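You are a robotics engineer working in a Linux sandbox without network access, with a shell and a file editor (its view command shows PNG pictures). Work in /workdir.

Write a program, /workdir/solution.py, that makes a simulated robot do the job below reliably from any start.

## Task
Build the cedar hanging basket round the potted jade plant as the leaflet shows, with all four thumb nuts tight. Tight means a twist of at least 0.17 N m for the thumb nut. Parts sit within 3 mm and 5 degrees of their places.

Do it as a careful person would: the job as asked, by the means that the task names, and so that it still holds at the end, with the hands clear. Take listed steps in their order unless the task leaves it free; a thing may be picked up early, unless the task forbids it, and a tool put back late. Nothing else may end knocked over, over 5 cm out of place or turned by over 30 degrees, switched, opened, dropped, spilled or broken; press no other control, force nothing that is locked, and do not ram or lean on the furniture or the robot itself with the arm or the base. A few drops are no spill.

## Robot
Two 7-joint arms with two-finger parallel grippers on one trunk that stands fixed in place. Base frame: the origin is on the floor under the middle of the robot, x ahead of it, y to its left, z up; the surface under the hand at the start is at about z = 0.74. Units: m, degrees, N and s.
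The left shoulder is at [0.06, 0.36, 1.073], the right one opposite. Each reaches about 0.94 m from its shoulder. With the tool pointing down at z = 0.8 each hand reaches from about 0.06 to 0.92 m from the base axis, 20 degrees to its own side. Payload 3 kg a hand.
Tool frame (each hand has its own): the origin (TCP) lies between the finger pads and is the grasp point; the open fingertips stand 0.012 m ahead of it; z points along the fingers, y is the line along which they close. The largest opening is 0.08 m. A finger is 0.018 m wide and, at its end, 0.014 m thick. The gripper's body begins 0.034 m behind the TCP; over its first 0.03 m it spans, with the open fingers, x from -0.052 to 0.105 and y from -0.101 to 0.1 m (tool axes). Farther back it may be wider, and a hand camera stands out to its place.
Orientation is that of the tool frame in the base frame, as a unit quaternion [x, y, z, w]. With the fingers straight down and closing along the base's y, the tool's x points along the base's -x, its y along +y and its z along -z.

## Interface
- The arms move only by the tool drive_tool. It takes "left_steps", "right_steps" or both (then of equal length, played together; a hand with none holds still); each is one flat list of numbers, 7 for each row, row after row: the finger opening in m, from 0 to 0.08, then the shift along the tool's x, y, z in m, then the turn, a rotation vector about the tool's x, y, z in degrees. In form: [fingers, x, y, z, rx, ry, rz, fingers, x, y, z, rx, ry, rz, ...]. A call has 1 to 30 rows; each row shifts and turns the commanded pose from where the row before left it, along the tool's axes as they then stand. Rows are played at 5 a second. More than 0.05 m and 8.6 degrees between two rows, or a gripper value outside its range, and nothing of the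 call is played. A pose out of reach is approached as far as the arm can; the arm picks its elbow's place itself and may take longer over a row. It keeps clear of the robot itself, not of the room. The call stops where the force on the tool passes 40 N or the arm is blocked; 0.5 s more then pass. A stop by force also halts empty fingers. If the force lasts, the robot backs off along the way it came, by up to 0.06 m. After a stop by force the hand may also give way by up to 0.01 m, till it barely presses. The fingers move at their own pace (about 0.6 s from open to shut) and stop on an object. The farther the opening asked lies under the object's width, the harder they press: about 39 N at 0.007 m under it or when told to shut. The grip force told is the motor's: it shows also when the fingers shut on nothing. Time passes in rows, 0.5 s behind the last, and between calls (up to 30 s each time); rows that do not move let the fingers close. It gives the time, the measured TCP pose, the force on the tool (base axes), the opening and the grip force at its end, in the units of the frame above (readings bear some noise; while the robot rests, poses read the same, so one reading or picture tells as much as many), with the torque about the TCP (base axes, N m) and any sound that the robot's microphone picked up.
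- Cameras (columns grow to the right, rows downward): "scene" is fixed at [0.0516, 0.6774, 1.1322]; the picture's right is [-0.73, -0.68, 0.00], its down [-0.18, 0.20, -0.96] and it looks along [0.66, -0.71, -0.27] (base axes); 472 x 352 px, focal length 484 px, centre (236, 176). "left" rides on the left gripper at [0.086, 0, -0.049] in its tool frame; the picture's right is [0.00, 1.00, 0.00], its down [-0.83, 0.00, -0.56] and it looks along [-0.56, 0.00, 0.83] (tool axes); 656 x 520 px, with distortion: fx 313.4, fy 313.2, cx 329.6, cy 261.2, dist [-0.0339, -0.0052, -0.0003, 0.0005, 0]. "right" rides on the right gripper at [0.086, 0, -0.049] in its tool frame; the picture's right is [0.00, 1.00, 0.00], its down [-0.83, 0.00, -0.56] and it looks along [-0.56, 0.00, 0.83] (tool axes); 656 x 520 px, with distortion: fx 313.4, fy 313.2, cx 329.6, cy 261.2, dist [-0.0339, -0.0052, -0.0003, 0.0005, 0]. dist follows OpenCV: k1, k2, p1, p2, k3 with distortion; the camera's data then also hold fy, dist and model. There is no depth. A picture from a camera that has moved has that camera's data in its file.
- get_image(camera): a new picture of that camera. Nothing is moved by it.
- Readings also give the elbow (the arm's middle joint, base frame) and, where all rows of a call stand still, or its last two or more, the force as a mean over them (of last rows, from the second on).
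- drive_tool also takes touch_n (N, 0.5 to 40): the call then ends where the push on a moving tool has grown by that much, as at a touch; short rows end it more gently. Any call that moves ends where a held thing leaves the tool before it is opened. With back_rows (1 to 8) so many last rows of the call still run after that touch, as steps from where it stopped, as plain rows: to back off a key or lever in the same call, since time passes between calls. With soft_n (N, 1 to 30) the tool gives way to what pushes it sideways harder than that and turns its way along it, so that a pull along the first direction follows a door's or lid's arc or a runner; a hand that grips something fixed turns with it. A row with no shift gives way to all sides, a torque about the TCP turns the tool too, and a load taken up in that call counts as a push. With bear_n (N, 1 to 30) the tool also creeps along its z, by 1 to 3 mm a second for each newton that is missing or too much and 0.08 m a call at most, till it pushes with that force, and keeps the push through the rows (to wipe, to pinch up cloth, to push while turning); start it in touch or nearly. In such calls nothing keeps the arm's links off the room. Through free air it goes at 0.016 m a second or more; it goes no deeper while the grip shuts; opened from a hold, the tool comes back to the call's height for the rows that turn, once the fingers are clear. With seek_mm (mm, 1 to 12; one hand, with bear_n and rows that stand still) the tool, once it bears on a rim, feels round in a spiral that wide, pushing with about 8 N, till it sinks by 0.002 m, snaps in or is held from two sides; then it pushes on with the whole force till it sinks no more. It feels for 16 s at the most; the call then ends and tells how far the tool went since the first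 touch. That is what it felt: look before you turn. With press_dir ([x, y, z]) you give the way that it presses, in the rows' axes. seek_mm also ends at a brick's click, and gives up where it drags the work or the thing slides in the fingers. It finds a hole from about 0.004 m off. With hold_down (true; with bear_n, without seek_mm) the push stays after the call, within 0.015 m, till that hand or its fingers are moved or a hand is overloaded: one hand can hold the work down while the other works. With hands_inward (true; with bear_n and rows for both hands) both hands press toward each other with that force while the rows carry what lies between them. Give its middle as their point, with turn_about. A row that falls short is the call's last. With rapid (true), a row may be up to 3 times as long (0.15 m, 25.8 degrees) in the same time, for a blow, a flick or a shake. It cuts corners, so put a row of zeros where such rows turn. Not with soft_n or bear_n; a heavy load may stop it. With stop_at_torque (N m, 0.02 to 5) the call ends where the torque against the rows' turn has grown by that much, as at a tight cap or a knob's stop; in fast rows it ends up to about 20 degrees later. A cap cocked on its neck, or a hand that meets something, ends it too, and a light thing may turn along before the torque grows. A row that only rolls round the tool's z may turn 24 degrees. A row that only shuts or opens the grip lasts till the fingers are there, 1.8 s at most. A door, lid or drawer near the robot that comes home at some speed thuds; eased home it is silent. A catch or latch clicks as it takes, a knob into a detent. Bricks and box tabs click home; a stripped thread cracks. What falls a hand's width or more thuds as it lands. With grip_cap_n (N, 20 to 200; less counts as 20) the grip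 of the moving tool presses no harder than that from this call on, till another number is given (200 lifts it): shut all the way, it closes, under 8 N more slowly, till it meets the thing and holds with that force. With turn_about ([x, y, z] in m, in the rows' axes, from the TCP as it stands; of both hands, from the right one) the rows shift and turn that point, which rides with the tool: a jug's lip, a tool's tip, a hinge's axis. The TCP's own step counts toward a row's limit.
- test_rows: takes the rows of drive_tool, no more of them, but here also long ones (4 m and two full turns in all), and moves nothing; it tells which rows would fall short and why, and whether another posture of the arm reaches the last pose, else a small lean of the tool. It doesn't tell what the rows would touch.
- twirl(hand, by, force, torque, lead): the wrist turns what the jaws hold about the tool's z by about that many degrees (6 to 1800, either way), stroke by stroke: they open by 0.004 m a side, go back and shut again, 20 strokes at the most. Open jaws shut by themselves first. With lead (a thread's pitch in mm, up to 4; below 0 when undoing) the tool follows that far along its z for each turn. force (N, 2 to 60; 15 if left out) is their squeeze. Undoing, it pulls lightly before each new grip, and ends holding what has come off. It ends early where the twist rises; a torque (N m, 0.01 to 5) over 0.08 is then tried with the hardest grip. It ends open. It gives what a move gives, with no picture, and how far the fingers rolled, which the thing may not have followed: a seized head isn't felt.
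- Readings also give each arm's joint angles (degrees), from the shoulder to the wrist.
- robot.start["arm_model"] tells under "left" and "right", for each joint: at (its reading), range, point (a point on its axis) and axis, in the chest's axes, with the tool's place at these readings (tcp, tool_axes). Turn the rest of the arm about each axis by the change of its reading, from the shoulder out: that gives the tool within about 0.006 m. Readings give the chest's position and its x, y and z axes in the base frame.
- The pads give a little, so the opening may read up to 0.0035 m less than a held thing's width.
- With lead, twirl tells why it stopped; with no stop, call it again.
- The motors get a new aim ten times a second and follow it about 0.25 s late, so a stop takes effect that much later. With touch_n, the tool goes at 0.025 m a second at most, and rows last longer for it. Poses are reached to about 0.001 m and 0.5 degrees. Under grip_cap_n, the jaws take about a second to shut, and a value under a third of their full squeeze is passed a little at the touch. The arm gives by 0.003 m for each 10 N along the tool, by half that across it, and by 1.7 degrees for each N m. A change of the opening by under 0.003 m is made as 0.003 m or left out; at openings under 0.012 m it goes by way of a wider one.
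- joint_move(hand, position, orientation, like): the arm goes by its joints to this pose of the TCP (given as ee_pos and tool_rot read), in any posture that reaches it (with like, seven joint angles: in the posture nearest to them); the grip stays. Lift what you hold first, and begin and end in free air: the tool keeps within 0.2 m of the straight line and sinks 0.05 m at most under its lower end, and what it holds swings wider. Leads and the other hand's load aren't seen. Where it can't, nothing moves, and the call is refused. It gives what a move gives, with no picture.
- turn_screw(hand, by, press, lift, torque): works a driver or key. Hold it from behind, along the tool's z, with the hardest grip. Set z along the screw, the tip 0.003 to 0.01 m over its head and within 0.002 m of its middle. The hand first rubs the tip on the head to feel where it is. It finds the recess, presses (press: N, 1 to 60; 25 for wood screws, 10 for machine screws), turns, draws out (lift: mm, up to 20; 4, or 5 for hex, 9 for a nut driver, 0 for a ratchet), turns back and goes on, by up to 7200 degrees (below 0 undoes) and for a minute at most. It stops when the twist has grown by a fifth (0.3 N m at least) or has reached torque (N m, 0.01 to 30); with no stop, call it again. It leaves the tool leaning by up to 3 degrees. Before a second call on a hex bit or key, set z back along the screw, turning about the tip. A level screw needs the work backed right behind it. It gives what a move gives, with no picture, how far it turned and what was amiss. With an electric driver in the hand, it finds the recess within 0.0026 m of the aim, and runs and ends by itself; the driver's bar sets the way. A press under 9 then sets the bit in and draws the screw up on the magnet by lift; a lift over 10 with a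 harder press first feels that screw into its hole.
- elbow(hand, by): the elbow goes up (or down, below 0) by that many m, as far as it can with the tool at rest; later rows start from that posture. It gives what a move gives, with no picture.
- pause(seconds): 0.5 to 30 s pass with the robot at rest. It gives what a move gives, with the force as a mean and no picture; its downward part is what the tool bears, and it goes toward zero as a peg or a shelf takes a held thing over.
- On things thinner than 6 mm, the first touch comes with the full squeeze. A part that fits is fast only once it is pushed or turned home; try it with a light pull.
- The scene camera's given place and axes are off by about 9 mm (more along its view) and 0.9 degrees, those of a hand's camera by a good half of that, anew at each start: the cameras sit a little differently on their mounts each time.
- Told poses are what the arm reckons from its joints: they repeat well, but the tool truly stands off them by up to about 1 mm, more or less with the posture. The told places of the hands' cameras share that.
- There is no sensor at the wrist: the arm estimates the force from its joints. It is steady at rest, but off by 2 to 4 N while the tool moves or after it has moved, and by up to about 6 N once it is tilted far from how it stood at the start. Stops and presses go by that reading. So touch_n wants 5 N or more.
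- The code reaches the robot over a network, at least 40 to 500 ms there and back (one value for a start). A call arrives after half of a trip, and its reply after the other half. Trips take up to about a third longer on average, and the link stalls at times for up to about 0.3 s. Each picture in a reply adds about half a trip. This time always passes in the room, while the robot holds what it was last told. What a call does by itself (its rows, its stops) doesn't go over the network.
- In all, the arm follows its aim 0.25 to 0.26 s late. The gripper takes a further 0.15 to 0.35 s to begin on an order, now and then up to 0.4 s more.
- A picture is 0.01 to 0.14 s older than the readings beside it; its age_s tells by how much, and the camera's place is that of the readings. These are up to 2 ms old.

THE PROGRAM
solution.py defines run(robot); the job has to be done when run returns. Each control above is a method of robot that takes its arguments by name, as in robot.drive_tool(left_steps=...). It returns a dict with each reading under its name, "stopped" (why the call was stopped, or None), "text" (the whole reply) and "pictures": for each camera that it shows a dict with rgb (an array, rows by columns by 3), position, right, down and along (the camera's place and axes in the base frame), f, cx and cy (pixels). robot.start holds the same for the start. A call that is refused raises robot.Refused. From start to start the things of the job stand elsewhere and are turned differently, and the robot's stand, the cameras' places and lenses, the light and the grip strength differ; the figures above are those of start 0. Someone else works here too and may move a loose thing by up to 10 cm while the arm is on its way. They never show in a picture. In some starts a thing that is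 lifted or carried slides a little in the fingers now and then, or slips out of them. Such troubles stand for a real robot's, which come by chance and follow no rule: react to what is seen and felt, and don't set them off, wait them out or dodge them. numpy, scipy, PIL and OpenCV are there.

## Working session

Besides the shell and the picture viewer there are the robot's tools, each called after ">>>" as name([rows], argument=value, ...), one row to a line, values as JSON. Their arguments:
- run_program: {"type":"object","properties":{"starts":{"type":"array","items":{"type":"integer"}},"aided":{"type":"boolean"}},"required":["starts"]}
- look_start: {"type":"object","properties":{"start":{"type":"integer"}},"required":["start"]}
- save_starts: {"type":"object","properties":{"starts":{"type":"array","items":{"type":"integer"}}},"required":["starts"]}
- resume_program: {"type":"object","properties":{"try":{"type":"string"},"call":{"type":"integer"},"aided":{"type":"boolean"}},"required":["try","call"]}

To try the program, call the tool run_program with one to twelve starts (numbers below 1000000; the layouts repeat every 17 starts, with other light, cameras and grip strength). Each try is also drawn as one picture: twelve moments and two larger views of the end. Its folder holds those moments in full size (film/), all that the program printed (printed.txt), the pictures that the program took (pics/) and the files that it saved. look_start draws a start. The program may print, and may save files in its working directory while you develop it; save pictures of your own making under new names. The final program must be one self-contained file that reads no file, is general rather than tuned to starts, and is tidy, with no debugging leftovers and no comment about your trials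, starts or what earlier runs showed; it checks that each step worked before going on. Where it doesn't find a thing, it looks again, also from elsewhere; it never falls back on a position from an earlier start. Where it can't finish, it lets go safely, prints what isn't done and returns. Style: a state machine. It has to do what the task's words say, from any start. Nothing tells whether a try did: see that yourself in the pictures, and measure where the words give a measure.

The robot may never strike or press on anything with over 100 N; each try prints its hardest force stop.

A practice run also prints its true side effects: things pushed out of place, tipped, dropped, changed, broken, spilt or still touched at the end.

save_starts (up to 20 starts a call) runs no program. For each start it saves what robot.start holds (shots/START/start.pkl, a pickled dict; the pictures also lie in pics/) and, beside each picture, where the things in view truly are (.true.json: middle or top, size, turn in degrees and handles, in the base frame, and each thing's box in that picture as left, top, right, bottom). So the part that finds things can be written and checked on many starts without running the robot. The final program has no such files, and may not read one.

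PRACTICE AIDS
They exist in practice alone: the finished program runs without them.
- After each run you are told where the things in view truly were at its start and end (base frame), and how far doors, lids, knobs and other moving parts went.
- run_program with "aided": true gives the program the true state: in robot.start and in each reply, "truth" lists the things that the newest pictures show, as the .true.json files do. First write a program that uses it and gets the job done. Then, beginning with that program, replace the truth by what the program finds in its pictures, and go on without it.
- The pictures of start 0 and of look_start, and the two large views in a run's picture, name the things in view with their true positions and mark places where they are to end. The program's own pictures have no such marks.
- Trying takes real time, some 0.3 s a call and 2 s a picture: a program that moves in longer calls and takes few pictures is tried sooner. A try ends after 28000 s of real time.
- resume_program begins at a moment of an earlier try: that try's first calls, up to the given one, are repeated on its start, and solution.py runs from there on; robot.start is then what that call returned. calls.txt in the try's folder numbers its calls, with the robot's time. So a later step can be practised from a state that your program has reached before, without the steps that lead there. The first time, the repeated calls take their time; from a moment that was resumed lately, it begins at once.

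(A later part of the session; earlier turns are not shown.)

View /workdir/v/a.png

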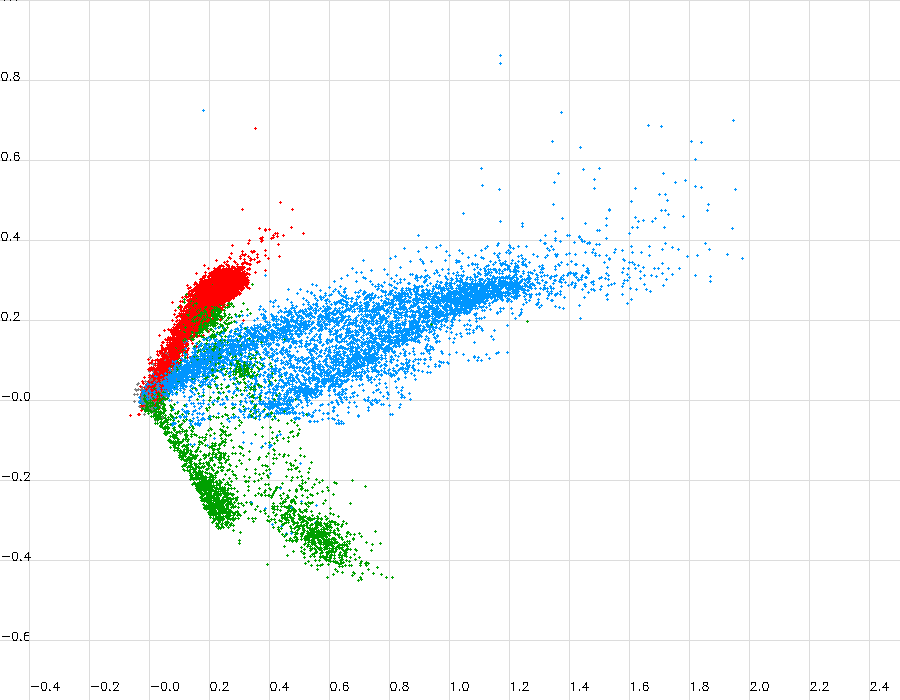

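>>> run_program(starts=[0], aided=true)

```text
start 0: the program ran to its end; ended at 54 s after 36 calls; force stops 0; side effects: none; picture: runs/008_start0/film.png
truly, at the start (base frame, m): basket floor middle [0.718, -0.114, 0.793], turned 3.0 degrees; cedar slat middle [0.529, 0.09, 0.75], turned -86.0 degrees; cedar slat middle [0.611, 0.162, 0.75], turned -102.0 degrees; cedar slat middle [0.678, 0.122, 0.75], turned -91.0 degrees; cedar slat middle [0.718, 0.131, 0.75], turned -89.0 degrees; cedar slat middle [0.767, 0.15, 0.75], turned -83.0 degrees; cedar slat middle [0.818, 0.152, 0.75], turned -89.0 degrees; potted jade plant middle [0.654, -0.299, 0.818], turned -93.0 degrees; basket hanger middle [0.881, -0.422, 0.862], turned -178.0 degrees; thumb nut middle [0.456, 0.113, 0.748], turned 46.0 degrees; thumb nut middle [0.582, -0.051, 0.748], turned -173.0 degrees; thumb nut middle [0.525, -0.182, 0.748], turned 112.0 degrees; thumb nut middle [0.536, -0.289, 0.748], turned 25.0 degrees; young elephant ear middle [0.59, 0.461, 0.872], turned 0.0 degrees; young money tree middle [0.705, 0.46, 0.856], turned 0.0 degrees; nursery pack middle [0.705, 0.47, 0.777], turned -90.0 degrees
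truly, at the end (base frame, m): basket floor middle [0.718, -0.114, 0.793], turned 3.0 degrees; cedar slat middle [0.529, 0.09, 0.75], turned -86.0 degrees; cedar slat middle [0.611, 0.162, 0.75], turned -102.0 degrees; cedar slat middle [0.678, 0.122, 0.75], turned -91.0 degrees; cedar slat middle [0.718, 0.131, 0.75], turned -89.0 degrees; cedar slat middle [0.767, 0.15, 0.75], turned -83.0 degrees; cedar slat middle [0.818, 0.152, 0.75], turned -89.0 degrees; potted jade plant middle [0.654, -0.299, 0.818], turned -93.0 degrees; basket hanger middle [0.881, -0.422, 0.862], turned -178.0 degrees; thumb nut middle [0.456, 0.113, 0.748], turned 46.0 degrees; thumb nut middle [0.582, -0.051, 0.748], turned -173.0 degrees; thumb nut middle [0.525, -0.182, 0.748], turned 112.0 degrees; thumb nut middle [0.536, -0.289, 0.748], turned 25.0 degrees; leaflet middle [0.96, -0.014, 0.873], turned -89.0 degrees
```

```bash
cd /workdir; grep -v look runs/007_start0/log.txt | cut -c1-170 | head -40; df -h . | tail -1
```

```text
/dev/vda        252G  1.8G   80G   3% /grep: runs/007_start0/log.txt: No such file or directory
```

```bash
cd /workdir && ls && cat mk.sh && wc -l src/* && nproc && free -g
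```

```text
__pycache__
ba0.py
ba1.py
ba2.py
ba3.py
cal0.npy
cals.pkl
cals2.pkl
col.py
devcam.py
lib0.py
m1.py
m2.py
m3.py
mk.sh
mont.py
montage.py
pics
runs
shots
solution.py
src
start0
v
#!/bin/bash
# usage: mk.sh [extra files]   dev build with logging
cd /workdir; cat src/[0-9]*.py src/x_log.py "$@" > solution.py; python3 -m py_compile solution.py
  100 src/10_core.py
  133 src/15_view.py
  115 src/20_arm.py
   28 src/x_arm0.py
   13 src/x_exp.py
   28 src/x_log.py
  417 total
2
               total        used        free      shared  buff/cache   available
Mem:               3           0           3           0           0           3
Swap:              0           0           0
```

```bash
cd /workdir && cat src/10_core.py src/15_view.py
```

```text
import numpy as np
import cv2
from scipy import ndimage
from scipy.optimize import least_squares
from scipy.spatial.transform import Rotation

HANDS = ("left", "right")
UP = np.array([0.0, 0.0, 1.0])
DOWN = np.diag([-1.0, 1.0, -1.0])     # tool axes: fingers down, camera on the robot's side
OPEN = 0.08


# ---------------------------------------------------------------- poses

def spin(axis, degrees):
    """Rotation matrix about the x, y or z axis."""
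    c, s = np.cos(np.radians(degrees)), np.sin(np.radians(degrees))
    i, j = {"x": (1, 2), "y": (2, 0), "z": (0, 1)}[axis]
    R = np.eye(3)
    R[i, i], R[i, j], R[j, i], R[j, j] = c, -s, s, c
    return R


def rotation(vector):
    return cv2.Rodrigues(np.asarray(vector, float).reshape(3, 1))[0]


def rotvec(R):
    return Rotation.from_matrix(R).as_rotvec()


def wrap(degrees, period=360.0):
    return (degrees + period / 2) % period - period / 2


def bearing(v):
    return float(np.degrees(np.arctan2(v[1], v[0])))


def heading(degrees):
    return spin("z", degrees)[:, 0]


def unit(v):
    return v / np.maximum(np.linalg.norm(v, axis=-1, keepdims=True), 1e-12)


def at_height(p, z):
    return np.array([p[0], p[1], z])


def tool_axes(yaw, pitch=0.0, roll=0.0):
    """Fingers down, the camera on the side opposite to `yaw`; a positive pitch raises the camera."""
    return spin("z", yaw) @ spin("x", roll) @ spin("y", pitch) @ DOWN


class Pose:
    """A rigid frame: origin p and axes R."""

    def __init__(self, p, R=None):
        self.p = np.array(p, float)
        self.R = np.eye(3) if R is None else np.array(R, float)

    def __matmul__(self, other):
        return Pose(self.p + self.R @ other.p, self.R @ other.R)

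    def __call__(self, points):
        return np.asarray(points) @ self.R.T + self.p

    def inverse(self):
        return Pose(-self.R.T @ self.p, self.R.T)

    def shifted(self, shift):
        return Pose(self.p + shift, self.R)

    def raised(self, dz):
        return self.shifted(dz * UP)

    def nudged(self, twist):
        """Shifted and turned about its own origin, both along the outer axes."""
        return Pose(self.p + twist[:3], rotation(twist[3:]) @ self.R)

    def twist_to(self, other):
        return np.r_[other.p - self.p, rotvec(other.R @ self.R.T)]

    def gap(self, other):
        twist = self.twist_to(other)
        return np.linalg.norm(twist[:3]), np.degrees(np.linalg.norm(twist[3:]))

    @property
    def yaw(self):
        return bearing(self.R[:, 0])

    @property
    def tilt(self):
        return float(np.degrees(np.arccos(np.clip(self.R[2, 2], -1, 1))))


def flat_pose(x, y, z, yaw):
    return Pose([x, y, z], spin("z", yaw))


# ---------------------------------------------------------------- cameras

def camera_axes(picture):
    return Rotation.from_matrix(np.stack([picture["right"], picture["down"], picture["along"]], 1)).as_matrix()


class Lens:
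    """What stays the same for a hand's camera: its mount in the tool frame and its colour cast."""

    def __init__(self, picture, tool):
        self.mount = tool.inverse() @ Pose(picture["position"], camera_axes(picture))
        self.told_axes = self.mount.R
        self.balance = np.ones(3, np.float32)

    def balance_on(self, views):
        """Takes the commonest colour, that of the table, for grey."""
        pixels = np.vstack([view.rgb[20:340:6, 20:-20:6].reshape(-1, 3) for view in views]) + 4.0
        tints = np.log(pixels / pixels[:, 1:2])
        tint = np.median(tints, 0)
        for _ in range(4):
            tint = np.median(tints[np.abs(tints - tint).max(1) < 0.06], 0)
        self.balance = np.exp(-tint).astype(np.float32)


class View:
    """A picture of a hand's camera, with projection and maps of the materials in it."""

    def __init__(self, picture, tool, opening, lens):
        self.rgb = np.asarray(picture["rgb"])
        self.lens, self.opening, self.told = lens, opening, tool
        self.axes = camera_axes(picture)
        self.focal = np.array([picture["f"], picture.get("fy", picture["f"])], float)
        self.centre = np.array([picture["cx"], picture["cy"]], float) - 0.5
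        self.dist = np.array(picture.get("dist", np.zeros(5)), float)
        self.size = np.array(self.rgb.shape[1::-1])
        self.maps = {}

    @property
    def tool(self):
        return Pose(self.told.p, self.axes @ self.lens.told_axes.T)

    @property
    def camera(self):
        return self.tool @ self.lens.mount

    def distort(self, x, y):
        k1, k2, p1, p2, k3 = self.dist
        r = x * x + y * y
        gain = 1 + r * (k1 + r * (k2 + r * k3))
        return x * gain + 2 * p1 * x * y + p2 * (r + 2 * x * x), y * gain + p1 * (r + 2 * y * y) + 2 * p2 * x * y

    def project(self, points):
        camera = self.camera
        q = (np.asarray(points) - camera.p) @ camera.R
        depth = np.maximum(q[..., 2], 1e-4)
        x, y = self.distort(np.clip(q[..., 0] / depth, -1.4, 1.4), np.clip(q[..., 1] / depth, -1.4, 1.4))
        return np.stack([x, y], -1) * self.focal + self.centre

    def rays(self, pixels):
        wanted = (np.asarray(pixels, float) - self.centre) / self.focal
        flat = wanted.copy()
        for _ in range(6):
            flat += wanted - np.stack(self.distort(flat[..., 0], flat[..., 1]), -1)
        return np.concatenate([flat, np.ones_like(flat[..., :1])], -1) @ self.camera.R.T

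    def on_plane(self, pixels, z):
        rays, eye = self.rays(pixels), self.camera.p
        return eye + rays * (z - eye[2]) / np.minimum(rays[..., 2:], -1e-6)

    def sample(self, name, pixels):
        """A map's values at pixel places (an array of rows by columns by 2); zero outside the picture."""
        pixels = np.asarray(pixels, np.float32)
        return cv2.remap(self.map(name), pixels[..., 0], pixels[..., 1], cv2.INTER_LINEAR)

    def at(self, name, points):
        return self.sample(name, self.project(points)[None])[0]

    def map(self, name):
        if name not in self.maps:
            self.maps[name] = np.ascontiguousarray(self.compute(name), np.float32)
        return self.maps[name]

    def compute(self, name):
        if name == "open":
            return self.unhidden()
        colour = self.rgb * self.lens.balance
        red, green, blue = np.moveaxis(colour, -1, 0)
        if name in ("red", "blue", "warm", "lush"):
            return {"red": red, "blue": blue, "warm": red - blue, "lush": green - red}[name]
        red, green, blue = np.moveaxis(cv2.GaussianBlur(colour, (0, 0), 0.8) + 4, -1, 0)
        ruddy, yellow = np.log(red / green), np.log(green / blue)
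        if name == "wood":
            return (ruddy > 0.13) & (yellow > 0.03) & (yellow < 0.22 + 0.9 * ruddy) & (red > 30)
        if name == "brass":
            return (yellow > 0.3 + 0.9 * np.maximum(ruddy, 0)) & (ruddy > -0.12) & (red > 40)
        if name == "green":
            return (ruddy < -0.16) & (yellow > 0.08)
        grey = (np.abs(ruddy) < 0.09) & (np.abs(yellow - 0.01) < 0.11)
        level = np.median(green[grey & (self.map("open") > 0)]) if grey.mean() > 0.02 else 120.0
        if name == "table":
            return grey & (green > 0.5 * level) & (green < 1.45 * level)
        if name == "white":
            return (np.abs(ruddy) < 0.14) & (np.abs(yellow) < 0.25) & (green > min(1.5 * level, 225))
        if name == "wire":
            return np.clip(cv2.medianBlur(np.clip(red, 0, 255).astype(np.uint8), 21) / red - 1, 0, 0.6) * (ruddy < 0.15)
        raise ValueError(name)

    def unhidden(self):
        """One where the hand's own fingers and body are not in the way."""
        mask = np.zeros(self.rgb.shape[:2], np.uint8)
        mask[3:-3, 3:-3] = 1
        for low, high in finger_boxes(self.opening) + [((-0.02, -0.1, -0.045), (0.02, 0.1, -0.032))]:
            corners = self.tool(box_surface(np.array(low) - 0.001, np.array(high) + 0.001, 0.01))
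            cv2.fillConvexPoly(mask, cv2.convexHull(self.project(corners).astype(np.int32)), 0)
        return mask


def finger_boxes(opening):
    """Boxes (low and high corner, tool frame) round both fingers."""
    boxes = []
    for inner, outer, top, bottom, half in ((0.0, 0.0145, -0.006, 0.012, 0.009), (0.0, 0.02, -0.014, -0.006, 0.0095),
                                            (0.009, 0.027, -0.034, -0.014, 0.0105)):
        inner, outer = inner + opening / 2, outer + opening / 2
        boxes += [((-half, inner, top), (half, outer, bottom)), ((-half, -outer, top), (half, -inner, bottom))]
    return boxes


def box_surface(low, high, spacing=0.005):
    lines = [np.linspace(a, b, max(2, int(np.ceil((b - a) / spacing)) + 1)) for a, b in zip(low, high)]
    points = np.stack(np.meshgrid(*lines, indexing="ij"), -1).reshape(-1, 3)
    return points[((points == np.array(low)) | (points == np.array(high))).any(1)]
```

```bash
cd /workdir && cat src/20_arm.py src/x_log.py src/x_exp.py; ls runs runs/008_start0; cat runs/008_start0/log.txt
```

```text
# ---------------------------------------------------------------- arms

class Trouble(Exception):
    """A step did not work; the state machine looks again and retries."""


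class Chain:
    """Reach and wrist range of one arm, from the model that the robot tells."""

    def __init__(self, model, chest):
        points = chest(np.array(model["point"], float))
        axes = unit(np.array(model["axis"], float)) @ chest.R.T
        tool = chest @ Pose(model["tcp"], np.array(model["tool_axes"], float).T)
        self.shoulder = points[1]
        self.upper = np.linalg.norm(points[3] - points[1])
        self.fore = np.linalg.norm(points[5] - points[3])
        wrist = tool.inverse()(points[5])
        self.length, self.crank = -wrist[2], np.linalg.norm(wrist[:2])
        self.sense = np.sign(axes[6] @ tool.R[:, 2])
        self.zero = model["at"][6] + self.sense * bearing(wrist)
        self.limits = np.array(model["range"][6], float)

    def posture(self, pose):
        """Spare reach, the last joint's angle, and the places of wrist and elbow for a tool pose."""
        z = pose.R[:, 2]
        flange = pose.p - self.length * z
        out = flange - self.shoulder
        wrist = flange - self.crank * unit(out - (out @ z) * z)
        line = wrist - self.shoulder
        span = np.linalg.norm(line)
        along = min((span ** 2 + self.upper ** 2 - self.fore ** 2) / (2 * span), self.upper)
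        line = line / span
        elbow = self.shoulder + along * line + np.sqrt(self.upper ** 2 - along ** 2) * unit(UP - line[2] * line)
        middle = self.limits.mean()
        angle = middle + wrap(self.zero - self.sense * bearing(pose.inverse()(wrist)) - middle)
        spare = min(self.upper + self.fore - span, span - 0.2)
        return spare, angle, wrist, elbow

    def reaches(self, pose, spare=0.012, play=10.0):
        reach, angle = self.posture(pose)[:2]
        return reach >= spare and self.limits[0] + play <= angle <= self.limits[1] - play

    def path(self, a, b, step=0.04, turn=8.0):
        """Poses on the straight way from a to b, turning the way round that the wrist allows."""
        swing = b.R @ a.R.T
        yaw = np.degrees(np.arctan2(swing[1, 0] - swing[0, 1], swing[0, 0] + swing[1, 1]))
        wanted = (wrap(bearing(b.p - self.shoulder) - bearing(a.p - self.shoulder))
                  - self.sense * (self.posture(b)[1] - self.posture(a)[1]))
        if a.gap(b)[1] > 20:
            yaw = wanted + wrap(yaw - wanted)
        lean = rotvec(spin("z", -yaw) @ swing)
        angle = np.hypot(yaw, np.degrees(np.linalg.norm(lean)))
        n = int(max(1, np.ceil(np.linalg.norm(b.p - a.p) / step), np.ceil(angle / turn)))
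        return [Pose(a.p + (b.p - a.p) * t, spin("z", yaw * t) @ rotation(lean * t) @ a.R)
                for t in np.arange(1, n + 1) / n]


class Arm:
    """One arm: its readings, its commanded pose, its gripper and its camera."""

    def __init__(self, robot, name):
        self.robot, self.name = robot, name
        self.side = 1.0 if name == "left" else -1.0
        start = robot.start
        chest = Pose(start["chest position"], np.array(start["chest axes"], float).T)
        self.chain = Chain(start["arm_model"][name], chest)
        self.read(start)
        self.aim = self.pose
        self.opening = min(self.width, OPEN)
        self.lens = Lens(start["pictures"][name], self.pose)
        self.load = None

    def read(self, reply):
        own = self.name + "_"
        self.pose = Pose(reply[own + "ee_pos"], Rotation.from_quat(reply[own + "tool_rot"]).as_matrix())
        self.force = np.array(reply[own + "contact_force"], float)
        self.torque = np.array(reply[own + "torque"], float)
        self.width = reply[own + "grip_width"]
        self.squeeze = reply[own + "gripper_force"]
        self.joints = np.array(reply[own + "joint angles"], float)
        self.stopped = reply["stopped"]
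        self.text = reply["text"]

    def play(self, poses, **options):
        """Drives through poses, one a row. Returns False if the robot stopped on the way."""
        for first in range(0, len(poses), 30):
            rows, last = [], self.aim
            for pose in poses[first:first + 30]:
                step = last.inverse() @ pose
                rows += [self.opening, *step.p, *np.degrees(rotvec(step.R))]
                last = pose
            self.read(self.robot.drive_tool(**{self.name + "_steps": [float(v) for v in rows]}, **options))
            self.aim = last
            if self.stopped:
                self.aim = self.pose
                return False
        return True

    def move(self, *goals, step=0.04, turn=8.0, rest=0, **options):
        """Moves straight from goal to goal, then stands still for `rest` rows."""
        poses, last = [], self.aim
        for goal in goals:
            poses += self.chain.path(last, goal, step, turn)
            last = goal
        return self.play(poses + [last] * rest, **options)

    def jaws(self, opening, rest=2, **options):
        self.opening = opening
        return self.play([self.aim] * rest, **options)

    def look(self):
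        picture = self.robot.get_image(camera=self.name)["pictures"][self.name]
        return View(picture, self.pose, self.width, self.lens)


import pickle, time, builtins
_LOG = open("log.txt", "w")
_CLOCK = [0.0]
def log(*a):
    _LOG.write("%7.1f " % _CLOCK[0] + " ".join(str(x) for x in a) + "\n"); _LOG.flush()
np.set_printoptions(precision=4, suppress=True, linewidth=200)
_look, _read = Arm.look, Arm.read
_COUNT = [0]
def _look2(self):
    r = self.robot.get_image(camera=self.name)
    v = View(r["pictures"][self.name], self.pose, self.width, self.lens)
    _COUNT[0] += 1; v.number = _COUNT[0]
    pic = dict(r["pictures"][self.name]); pic["rgb"] = cv2.imencode(".png", pic["rgb"])[1]
    l = self.lens
    pickle.dump(dict(hand=self.name, picture=pic, p=self.pose.p, R=self.pose.R, width=self.width, truth=r.get("truth"), clock=_CLOCK[0],
                     lens=(l.mount.p, l.mount.R, l.told_axes, l.balance)), open("v%03d.pkl" % _COUNT[0], "wb"))
    log("  look", _COUNT[0], self.name)
    return v
def _read2(self, reply):
    _read(self, reply); _CLOCK[0] = reply["clock"]
    _COUNT.append(0)
    extra = {k: v for k, v in reply.items() if not k.startswith(("left", "right", "chest")) and k not in ("text", "pictures", "truth", "clock", "stopped", "arm_model", "scene")}
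    log("    .", self.name[0], self.pose.p, "yaw %.1f tilt %.1f" % (wrap(self.pose.yaw + 180), 180 - self.pose.tilt), "F", self.force, "Tz %.2f" % self.torque[2], "w", self.width, self.squeeze,
        "q", np.round(self.joints).astype(int), "STOP " + str(self.stopped) if self.stopped else "", extra or "",
        {k: v for k, v in reply.items() if "short" in k} or "")
Arm.look, Arm.read = _look2, _read2
SURVEY = {"right": [(0.50, -0.32, 1.05, 0, 25), (0.62, -0.42, 1.08, 0, 10), (0.58, -0.08, 1.03, -55, 0), (0.58, -0.08, 1.03, 0, -5),
                    (0.58, -0.08, 1.03, 70, 0), (0.58, -0.08, 1.03, 130, 10), (0.58, -0.08, 1.03, 185, 0), (0.74, -0.30, 1.08, 170, 25)],
          "left": [(0.48, 0.16, 1.05, 0, 25), (0.62, 0.15, 1.06, 0, 10), (0.58, 0.10, 1.03, 55, 0), (0.58, 0.10, 1.03, 0, -5),
                   (0.58, 0.10, 1.03, -70, 0), (0.58, 0.10, 1.03, -130, 10), (0.58, 0.10, 1.03, -185, 0), (0.74, 0.12, 1.08, -180, 25)]}
def run(robot):
    arms = {h: Arm(robot, h) for h in HANDS}
    for h, o in (("right", "left"), ("left", "right")):
        A, O = arms[h], arms[o]
        O.move(Pose(at_height(O.aim.p, 1.12), O.aim.R), Pose([0.36, 0.46 * O.side, 1.15], DOWN))
        A.move(Pose(at_height(A.aim.p, 1.08), A.aim.R))
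        for x, y, z, yaw, pitch in SURVEY[h]:
            T = Pose([x, y, z], tool_axes(yaw, pitch))
            A.move(T, rest=3); A.look(); log(A.chain.posture(T)[:2])
runs:
002_start1
003_start0
004_start0
005_start0
006_start0
006_start1
006_start17
006_start4
008_start0

runs/008_start0:
calls.txt
film
film.png
log.txt
pics
printed.txt
solution.py
v001.pkl
v002.pkl
v003.pkl
v004.pkl
v005.pkl
v006.pkl
v007.pkl
v008.pkl
v009.pkl
v010.pkl
v011.pkl
v012.pkl
v013.pkl
v014.pkl
v015.pkl
v016.pkl
    0.0     . l [0.5404 0.2655 1.0271] yaw 0.0 tilt 0.0 F [0. 0. 0.] Tz 0.00 w 0.08 0.1 q [  6  -7   5 133   1  53  11]   
    0.0     . r [ 0.494  -0.1994  1.0656] yaw 0.0 tilt 0.0 F [0. 0. 0.] Tz 0.00 w 0.08 0.1 q [ 12 -14   8 135   2  59  18]   
    2.6     . l [0.36   0.4597 1.1501] yaw 0.0 tilt 0.3 F [ 0.5 -0.5 -0.5] Tz -0.07 w 0.08 0.1 q [ -4 -46 -11 147  -8  79 -10]   
    3.4     . r [ 0.4937 -0.2     1.08  ] yaw 0.0 tilt 0.0 F [-0.2  1.9 -0.9] Tz 0.01 w 0.08 0.1 q [ 12 -15   8 134   2  61  18]   
    5.4     . r [ 0.5    -0.3204  1.05  ] yaw -0.2 tilt 25.0 F [0.7 2.9 1.4] Tz 0.10 w 0.08 0.1 q [  5  -2  -1 121   2  86   4]   
    5.4   look 1 right
    5.4 (np.float64(0.2272712933563158), np.float64(5.610165449274405))
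    7.6     . r [ 0.6199 -0.4202  1.08  ] yaw 0.2 tilt 10.1 F [-1.9  2.8  0.2] Tz 0.02 w 0.08 0.1 q [  0   8  -6 105   0  77  -6]   
    7.6   look 2 right
    7.6 (np.float64(0.15971720987132199), np.float64(-6.212820997585652))
   10.8     . r [ 0.5798 -0.0803  1.0303] yaw -55.2 tilt 0.3 F [-0.2  0.1  0. ] Tz -0.08 w 0.08 0.0 q [ 21  10   8 112  -2  58  84]   
   10.8   look 3 right
   10.8 (np.float64(0.19090846844525955), np.float64(83.32305507684043))
   13.6     . r [ 0.58   -0.0803  1.0301] yaw -0.1 tilt 5.2 F [-0.7  1.  -0.5] Tz 0.10 w 0.08 0.1 q [ 18   8  11 117  -5  52  32]   
   13.6   look 4 right
   13.6 (np.float64(0.20802374663702028), np.float64(28.589303460749022))
   16.7     . r [ 0.58   -0.0802  1.03  ] yaw 69.9 tilt 0.2 F [-2.2  0.8  0.3] Tz 0.04 w 0.08 0.1 q [ 13  10  16 113  -3  58 -39]   
   16.7   look 5 right
   16.7 (np.float64(0.19090846844525955), np.float64(-41.676944923159596))
   19.7     . r [ 0.5799 -0.0801  1.0302] yaw 130.1 tilt 10.1 F [-2.6  1.9 -1. ] Tz 0.08 w 0.08 0.0 q [ 12   9  20 114 -16  57 -90]   
   19.7   look 6 right
   19.7 (np.float64(0.19853531014730574), np.float64(-100.79034376461738))
   22.4     . r [ 0.5796 -0.0798  1.0301] yaw -175.1 tilt 0.1 F [ 0.1 -0.5 -1.2] Tz -0.09 w 0.08 0.2 q [   5   10   24  113   -5   58 -153]   
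   22.4   look 7 right
   22.4 (np.float64(0.19090846844525955), np.float64(-156.67694492315954))
   25.2     . r [ 0.7399 -0.3     1.0801] yaw 169.9 tilt 24.9 F [-1.   1.2 -1. ] Tz -0.06 w 0.08 0.1 q [  -6   13   12  109  -16   36 -153]   
   25.2   look 8 right
   25.2 (np.float64(0.17764399163558298), np.float64(-163.5460544975088))
   30.8     . r [ 0.3603 -0.4599  1.1492] yaw 0.0 tilt 0.2 F [-0.8  0.9 -0.2] Tz -0.04 w 0.08 0.0 q [-23 -45   3 147   2  78 -21]   
   31.8     . l [0.36   0.4595 1.08  ] yaw 0.0 tilt 0.1 F [-0.6 -1.1  1.7] Tz -0.07 w 0.08 0.0 q [ -5 -44 -12 156  -9  68 -10]   
   34.8     . l [0.4797 0.1601 1.0501] yaw 0.1 tilt 24.8 F [ 1.   0.6 -2.6] Tz 0.08 w 0.08 0.1 q [ 12   1  10 118   9  84  19]   
   34.8   look 9 left
   34.8 (np.float64(0.21431461992686263), np.float64(27.092065059548872))
   37.0     . l [0.6201 0.1504 1.0604] yaw 0.0 tilt 10.1 F [ 0.7 -2.1 -0.2] Tz -0.06 w 0.08 0.1 q [12 15  9 99  1 76 20]   
   37.0   look 10 left
   37.0 (np.float64(0.13705118473832634), np.float64(20.737541490945944))
   39.7     . l [0.58   0.1008 1.0298] yaw 54.9 tilt 0.1 F [-0.7  1.2  1.4] Tz -0.03 w 0.08 0.0 q [ 20   8   7 115  -1  57  82]   
   39.7   look 11 left
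   39.7 (np.float64(0.19952770033043732), np.float64(81.53454729893491))
   42.5     . l [0.5804 0.0998 1.0302] yaw 0.2 tilt 5.2 F [ 0.2 -1.1  0. ] Tz -0.08 w 0.08 0.1 q [ 17   6  10 119  -4  51  30]   
   42.5   look 12 left
   42.5 (np.float64(0.21693019431660332), np.float64(26.789494153140538))
   45.7     . l [0.5805 0.0997 1.0298] yaw -70.0 tilt 0.2 F [ 2.   0.7 -1.1] Tz -0.06 w 0.08 0.0 q [ 13   8  14 115  -2  57 -42]   
   45.7   look 13 left
   45.7 (np.float64(0.19952770033043732), np.float64(-43.46545270106509))
   48.6     . l [0.5802 0.1007 1.0301] yaw -129.8 tilt 10.2 F [ 0.7 -2.1  1. ] Tz -0.03 w 0.08 0.0 q [ 12   8  18 116 -15  56 -92]   
   48.6   look 14 left
   48.6 (np.float64(0.20832251165129867), np.float64(-102.5478391673237))
   51.4     . l [0.5798 0.1002 1.0297] yaw 175.2 tilt 0.1 F [ 2.  -1.2  1.2] Tz 0.07 w 0.08 0.1 q [   6    8   21  115   -4   57 -156]   
   51.4   look 15 left
   51.4 (np.float64(0.19952770033043732), np.float64(-158.46545270106506))
   53.8     . l [0.7397 0.1202 1.0802] yaw -179.8 tilt 24.8 F [-1.3 -1.7 -1.8] Tz -0.14 w 0.08 0.1 q [   8   20   15   99  -21   40 -146]   
   53.8   look 16 left
   53.8 (np.float64(0.13856071517001856), np.float64(-158.84321341307225))
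```

View /workdir/runs/008_start0/film.png

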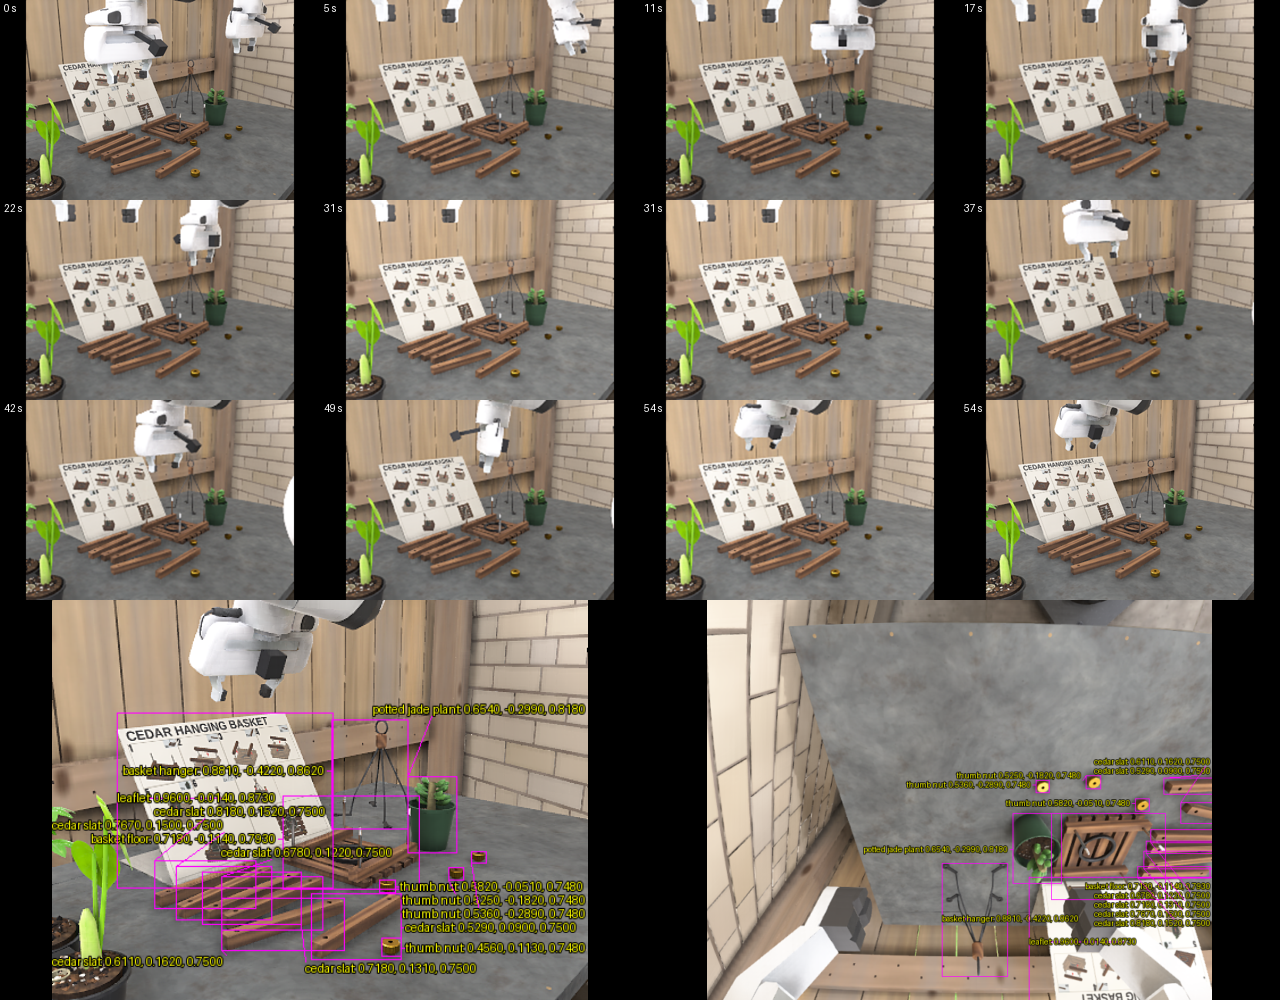

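```bash
cd /workdir && cat devcam.py mont.py ba0.py; cat shots/0/pics/*scene.true.json 2>/dev/null | head -c 3500; ls shots/0 shots/0/pics
```

```text
import numpy as np, cv2, pickle, json
from scipy.spatial.transform import Rotation as Rot
from scipy.optimize import least_squares
class Cam:
    def __init__(s,p,cal=None):
        s.p=p; s.rgb=p['rgb']
        R=np.stack([p['right'],p['down'],p['along']],1); u,_,vt=np.linalg.svd(R); s.R0=u@vt; s.t0=np.array(p['position'])
        s.f=np.array([p['f'],p.get('fy',p['f'])]); s.c=np.array([p['cx'],p['cy']]); s.d=np.array(p.get('dist',[0]*5))
        s.set(np.zeros(6) if cal is None else cal)
    def set(s,cal):
        s.R=s.R0@Rot.from_rotvec(cal[3:6]).as_matrix(); s.t=s.t0+s.R0@cal[:3]
        if len(cal)>6: s.f=np.array([s.p['f'],s.p['fy']])*(1+cal[6]); s.c=np.array([s.p['cx'],s.p['cy']])+cal[7:9]
    def dist(s,x,y):
        k1,k2,p1,p2,k3=s.d; r=x*x+y*y; g=1+r*(k1+r*(k2+r*k3))
        return x*g+2*p1*x*y+p2*(r+2*x*x), y*g+p1*(r+2*y*y)+2*p2*x*y
    def proj(s,P):
        q=(np.asarray(P)-s.t)@s.R; z=np.maximum(q[...,2],1e-3)
        x,y=s.dist(np.clip(q[...,0]/z,-1.6,1.6),np.clip(q[...,1]/z,-1.6,1.6))
        return np.stack([x,y],-1)*s.f+s.c
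    def ray(s,uv):
        n=(np.asarray(uv,float)-s.c)/s.f; x,y=n[...,0].copy(),n[...,1].copy()
        for i in range(8):
            a,b=s.dist(x,y); x+=n[...,0]-a; y+=n[...,1]-b
        return np.stack([x,y,np.ones_like(x)],-1)@s.R.T
    def plane(s,uv,z):
        d=s.ray(uv); return s.t+d*((z-s.t[2])/d[...,2:3])
    def patch(s,o,a,b,n,m,img=None):
        P=o+np.arange(m)[None,:,None]*a+np.arange(n)[:,None,None]*b
        uv=s.proj(P).astype(np.float32)
        return cv2.remap(s.rgb if img is None else img,uv[...,0],uv[...,1],cv2.INTER_CUBIC)
def load(f,cal=None):
    d=pickle.load(open(f,'rb')); c=Cam(list(d['pictures'].values())[0],cal); c.reading=d; return c
import cv2,numpy as np,pickle,sys
def load(f):
    d=pickle.load(open(f,'rb')); return list(d['pictures'].values())[0],d
def mont(ims,cols,out,scale=1.0):
    ims=list(ims)
    while len(ims)%cols: ims.append(ims[0]*0)
    im=np.vstack([np.hstack(ims[i:i+cols]) for i in range(0,len(ims),cols)])
    if scale!=1: im=cv2.resize(im,None,fx=scale,fy=scale,interpolation=cv2.INTER_CUBIC if scale>1 else cv2.INTER_AREA)
    cv2.imwrite(out,im)
if __name__=='__main__':
    d,out,cols,scale=sys.argv[1:5]
    ims=[]
    for i in sys.argv[5:]:
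        im=load(f'{d}/p{int(i):03d}.pkl')[0]['rgb'][::-1,::-1,::-1].copy()
        cv2.putText(im,i,(5,25),0,0.8,(0,255,255),2); ims.append(im)
    mont(ims,int(cols),out,float(scale))
from devcam import *
cams=[load(f'runs/004_start0/p{i:03d}.pkl') for i in list(range(1,15))+[26]]
th=json.load(open('shots/0/pics/000_right.true.json'))['things']
pts=[]
for t in th:
    c=np.array(t['centre'])
    if t['name']=='thumb nut': pts.append(c+[0,0,0.008])
    if t['name']=='cedar slat':
        a=np.radians(t['yaw'])
        for s in(-1,1): pts.append(c+[0.08*s*np.cos(a),0.08*s*np.sin(a),0.01])
pts=np.array(pts)
def hole(c,P,rng):
    res=0.0002;n=int((rng+0.007)/res)
    uv=c.proj(P)
    if not(12<uv[0]<644 and 12<uv[1]<508): return None
    im=c.patch(P-[n*res,n*res,0],np.array([res,0,0]),np.array([0,res,0]),2*n+1,2*n+1)[...,0].astype(np.float32)
    k=int(0.0058/res); yy,xx=np.mgrid[-k:k+1,-k:k+1]; r=np.hypot(xx,yy)*res
    T=np.clip((r-0.0034)/0.001,-.5,.5).astype(np.float32)
    m=cv2.matchTemplate(im,T,cv2.TM_CCOEFF_NORMED); _,v,_,l=cv2.minMaxLoc(m)
    if v<0.85: return None
    cx,cy=l[0]+k,l[1]+k
    for it in range(2):
        ang=np.linspace(0,2*np.pi,48,endpoint=False); rr=np.arange(8,28,0.5)
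        prof=cv2.remap(im,(cx+np.cos(ang)[:,None]*rr).astype(np.float32),(cy+np.sin(ang)[:,None]*rr).astype(np.float32),cv2.INTER_LINEAR)
        g=np.maximum(np.diff(prof,axis=1),0)**3; e=(g*(rr[1:]-.25)).sum(1)/(g.sum(1)+1e-9)
        A=np.c_[np.cos(ang),np.sin(ang),np.ones(48)]; s=np.linalg.lstsq(A,e,rcond=None)[0]; cx+=s[0];cy+=s[1]
    return c.proj(P+[(cx-n)*res,(cy-n)*res,0]),s[2]*res
cal=np.zeros(6)
for it,rng in enumerate((0.012,0.004,0.002)):
    obs=[]
    for i,c in enumerate(cams):
        c.set(cal)
        for j,P in enumerate(pts):
            h=hole(c,P,rng)
            if h: obs.append((i,j,*h[0],h[1]))
    obs=np.array(obs)
    for full in ((0,) if it<2 else (1,0)):
        nc=9 if full else 6
        def f(x):
            P=x[nc:].reshape(-1,3); r=[]
            for i,c in enumerate(cams):
                c.set(x[:nc] if full else np.r_[x[:6],0,-.5,-.5]); o=obs[obs[:,0]==i]; r.append((c.proj(P[o[:,1].astype(int)])-o[:,2:4]).ravel())
            return np.concatenate(r+[(P-pts).ravel()*1])
        s=least_squares(f,np.r_[cal[:6],np.zeros(nc-6),pts.ravel()],loss='soft_l1',f_scale=0.3,x_scale='jac')
        print(len(obs),'rms',np.sqrt(np.mean(s.fun[:2*len(obs)]**2)),np.median(abs(s.fun[:2*len(obs)])),s.x[:3]*1000,np.degrees(s.x[3:6]),s.x[6:nc])
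    cal=np.r_[s.x[:6],0,-.5,-.5]; P=s.x[6:].reshape(-1,3)
    if it==2:
        print(np.round(np.c_[P,(P-pts)*1000],4)); print([np.linalg.norm(P[i]-P[i+1]) for i in range(0,12,2)])
        r=s.fun[:2*len(obs)].reshape(-1,2)
        for i in range(len(cams)):
            m=obs[:,0]==i; print(i,m.sum(),np.round(r[m].mean(0),2),np.round(r[m].std(0),2),np.round(obs[m,4]*2000,1))
    else: pts=P
np.save('cal0.npy',cal)
{"time_s": 0.0, "things": [{"name": "basket floor", "centre": [0.718, -0.114, 0.793], "size": [0.2, 0.2, 0.107], "yaw": 3.0, "tilt": 0, "foot_top_z": [0.74, 0.847], "box": [203, 172, 323, 254]}, {"name": "cedar slat", "centre": [0.529, 0.09, 0.75], "size": [0.2, 0.02, 0.02], "yaw": -86.0, "tilt": 0, "foot_top_z": [0.74, 0.76], "box": [228, 258, 307, 316]}, {"name": "cedar slat", "centre": [0.611, 0.162, 0.75], "size": [0.2, 0.02, 0.02], "yaw": -102.0, "tilt": 0, "foot_top_z": [0.74, 0.76], "box": [149, 262, 257, 308]}, {"name": "cedar slat", "centre": [0.678, 0.122, 0.75], "size": [0.2, 0.02, 0.02], "yaw": -91.0, "tilt": 0, "foot_top_z": [0.74, 0.76], "box": [149, 243, 238, 290]}, {"name": "cedar slat", "centre": [0.718, 0.131, 0.75], "size": [0.2, 0.02, 0.02], "yaw": -89.0, "tilt": 0, "foot_top_z": [0.74, 0.76], "box": [132, 239, 219, 285]}, {"name": "cedar slat", "centre": [0.767, 0.15, 0.75], "size": [0.2, 0.02, 0.02], "yaw": -83.0, "tilt": 0, "foot_top_z": [0.74, 0.76], "box": [109, 234, 193, 281]}, {"name": "cedar slat", "centre": [0.818, 0.152, 0.75], "size": [0.2, 0.02, 0.02], "yaw": -89.0, "tilt": 0, "foot_top_z": [0.74, 0.76], "box": [90, 229, 179, 271]}, {"name": "potted jade plant", "centre": [0.654, -0.299, 0.818], "size": [0.1, 0.1, 0.156], "yaw": -93.0, "tilt": 0, "foot_top_z": [0.74, 0.896], "box": [313, 155, 356, 222]}, {"name": "basket hanger",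 "centre": [0.881, -0.422, 0.862], "size": [0.181, 0.181, 0.243], "yaw": -178.0, "tilt": 0, "foot_top_z": [0.74, 0.983], "box": [246, 105, 313, 201]}, {"name": "thumb nut", "centre": [0.456, 0.113, 0.748], "size": [0.025, 0.025, 0.016], "yaw": 46.0, "tilt": 0, "foot_top_z": [0.74, 0.756], "box": [290, 297, 307, 313]}, {"name": "thumb nut", "centre": [0.582, -0.051, 0.748], "size": [0.025, 0.025, 0.016], "yaw": -173.0, "tilt": 0, "foot_top_z": [0.74, 0.756], "box": [288, 246, 302, 257]}, {"name": "thumb nut", "centre": [0.525, -0.182, 0.748], "size": [0.025, 0.025, 0.016], "yaw": 112.0, "tilt": 0, "foot_top_z": [0.74, 0.756], "box": [349, 235, 362, 246]}, {"name": "thumb nut", "centre": [0.536, -0.289, 0.748], "size": [0.025, 0.025, 0.016], "yaw": 25.0, "tilt": 0, "foot_top_z": [0.74, 0.756], "box": [369, 221, 382, 231]}, {"name": "young elephant ear", "centre": [0.59, 0.461, 0.872], "size": [0.082, 0.1, 0.249], "yaw": 0.0, "tilt": 0, "foot_top_z": [0.748, 0.997], "box": [0, 172, 71, 352]}, {"name": "young money tree", "centre": [0.705, 0.46, 0.856], "size": [0.104, 0.102, 0.217], "yaw": 0.0, "tilt": 0, "foot_top_z": [0.748, 0.965], "box": [0, 182, 21, 308]}, {"name": "nursery pack", "centre": [0.705, 0.47, 0.777], "size": [0.093, 0.321, 0.075], "yaw": -90.0, "tilt": 0, "foot_top_z": [0.74, 0.815], "box": [0, 280, 70, 352]}]}shots/0:
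pics
start.pkl

shots/0/pics:
000_left.json
000_left.png
000_left.true.json
000_right.json
000_right.png
000_right.true.json
000_scene.json
000_scene.png
000_scene.true.json
```

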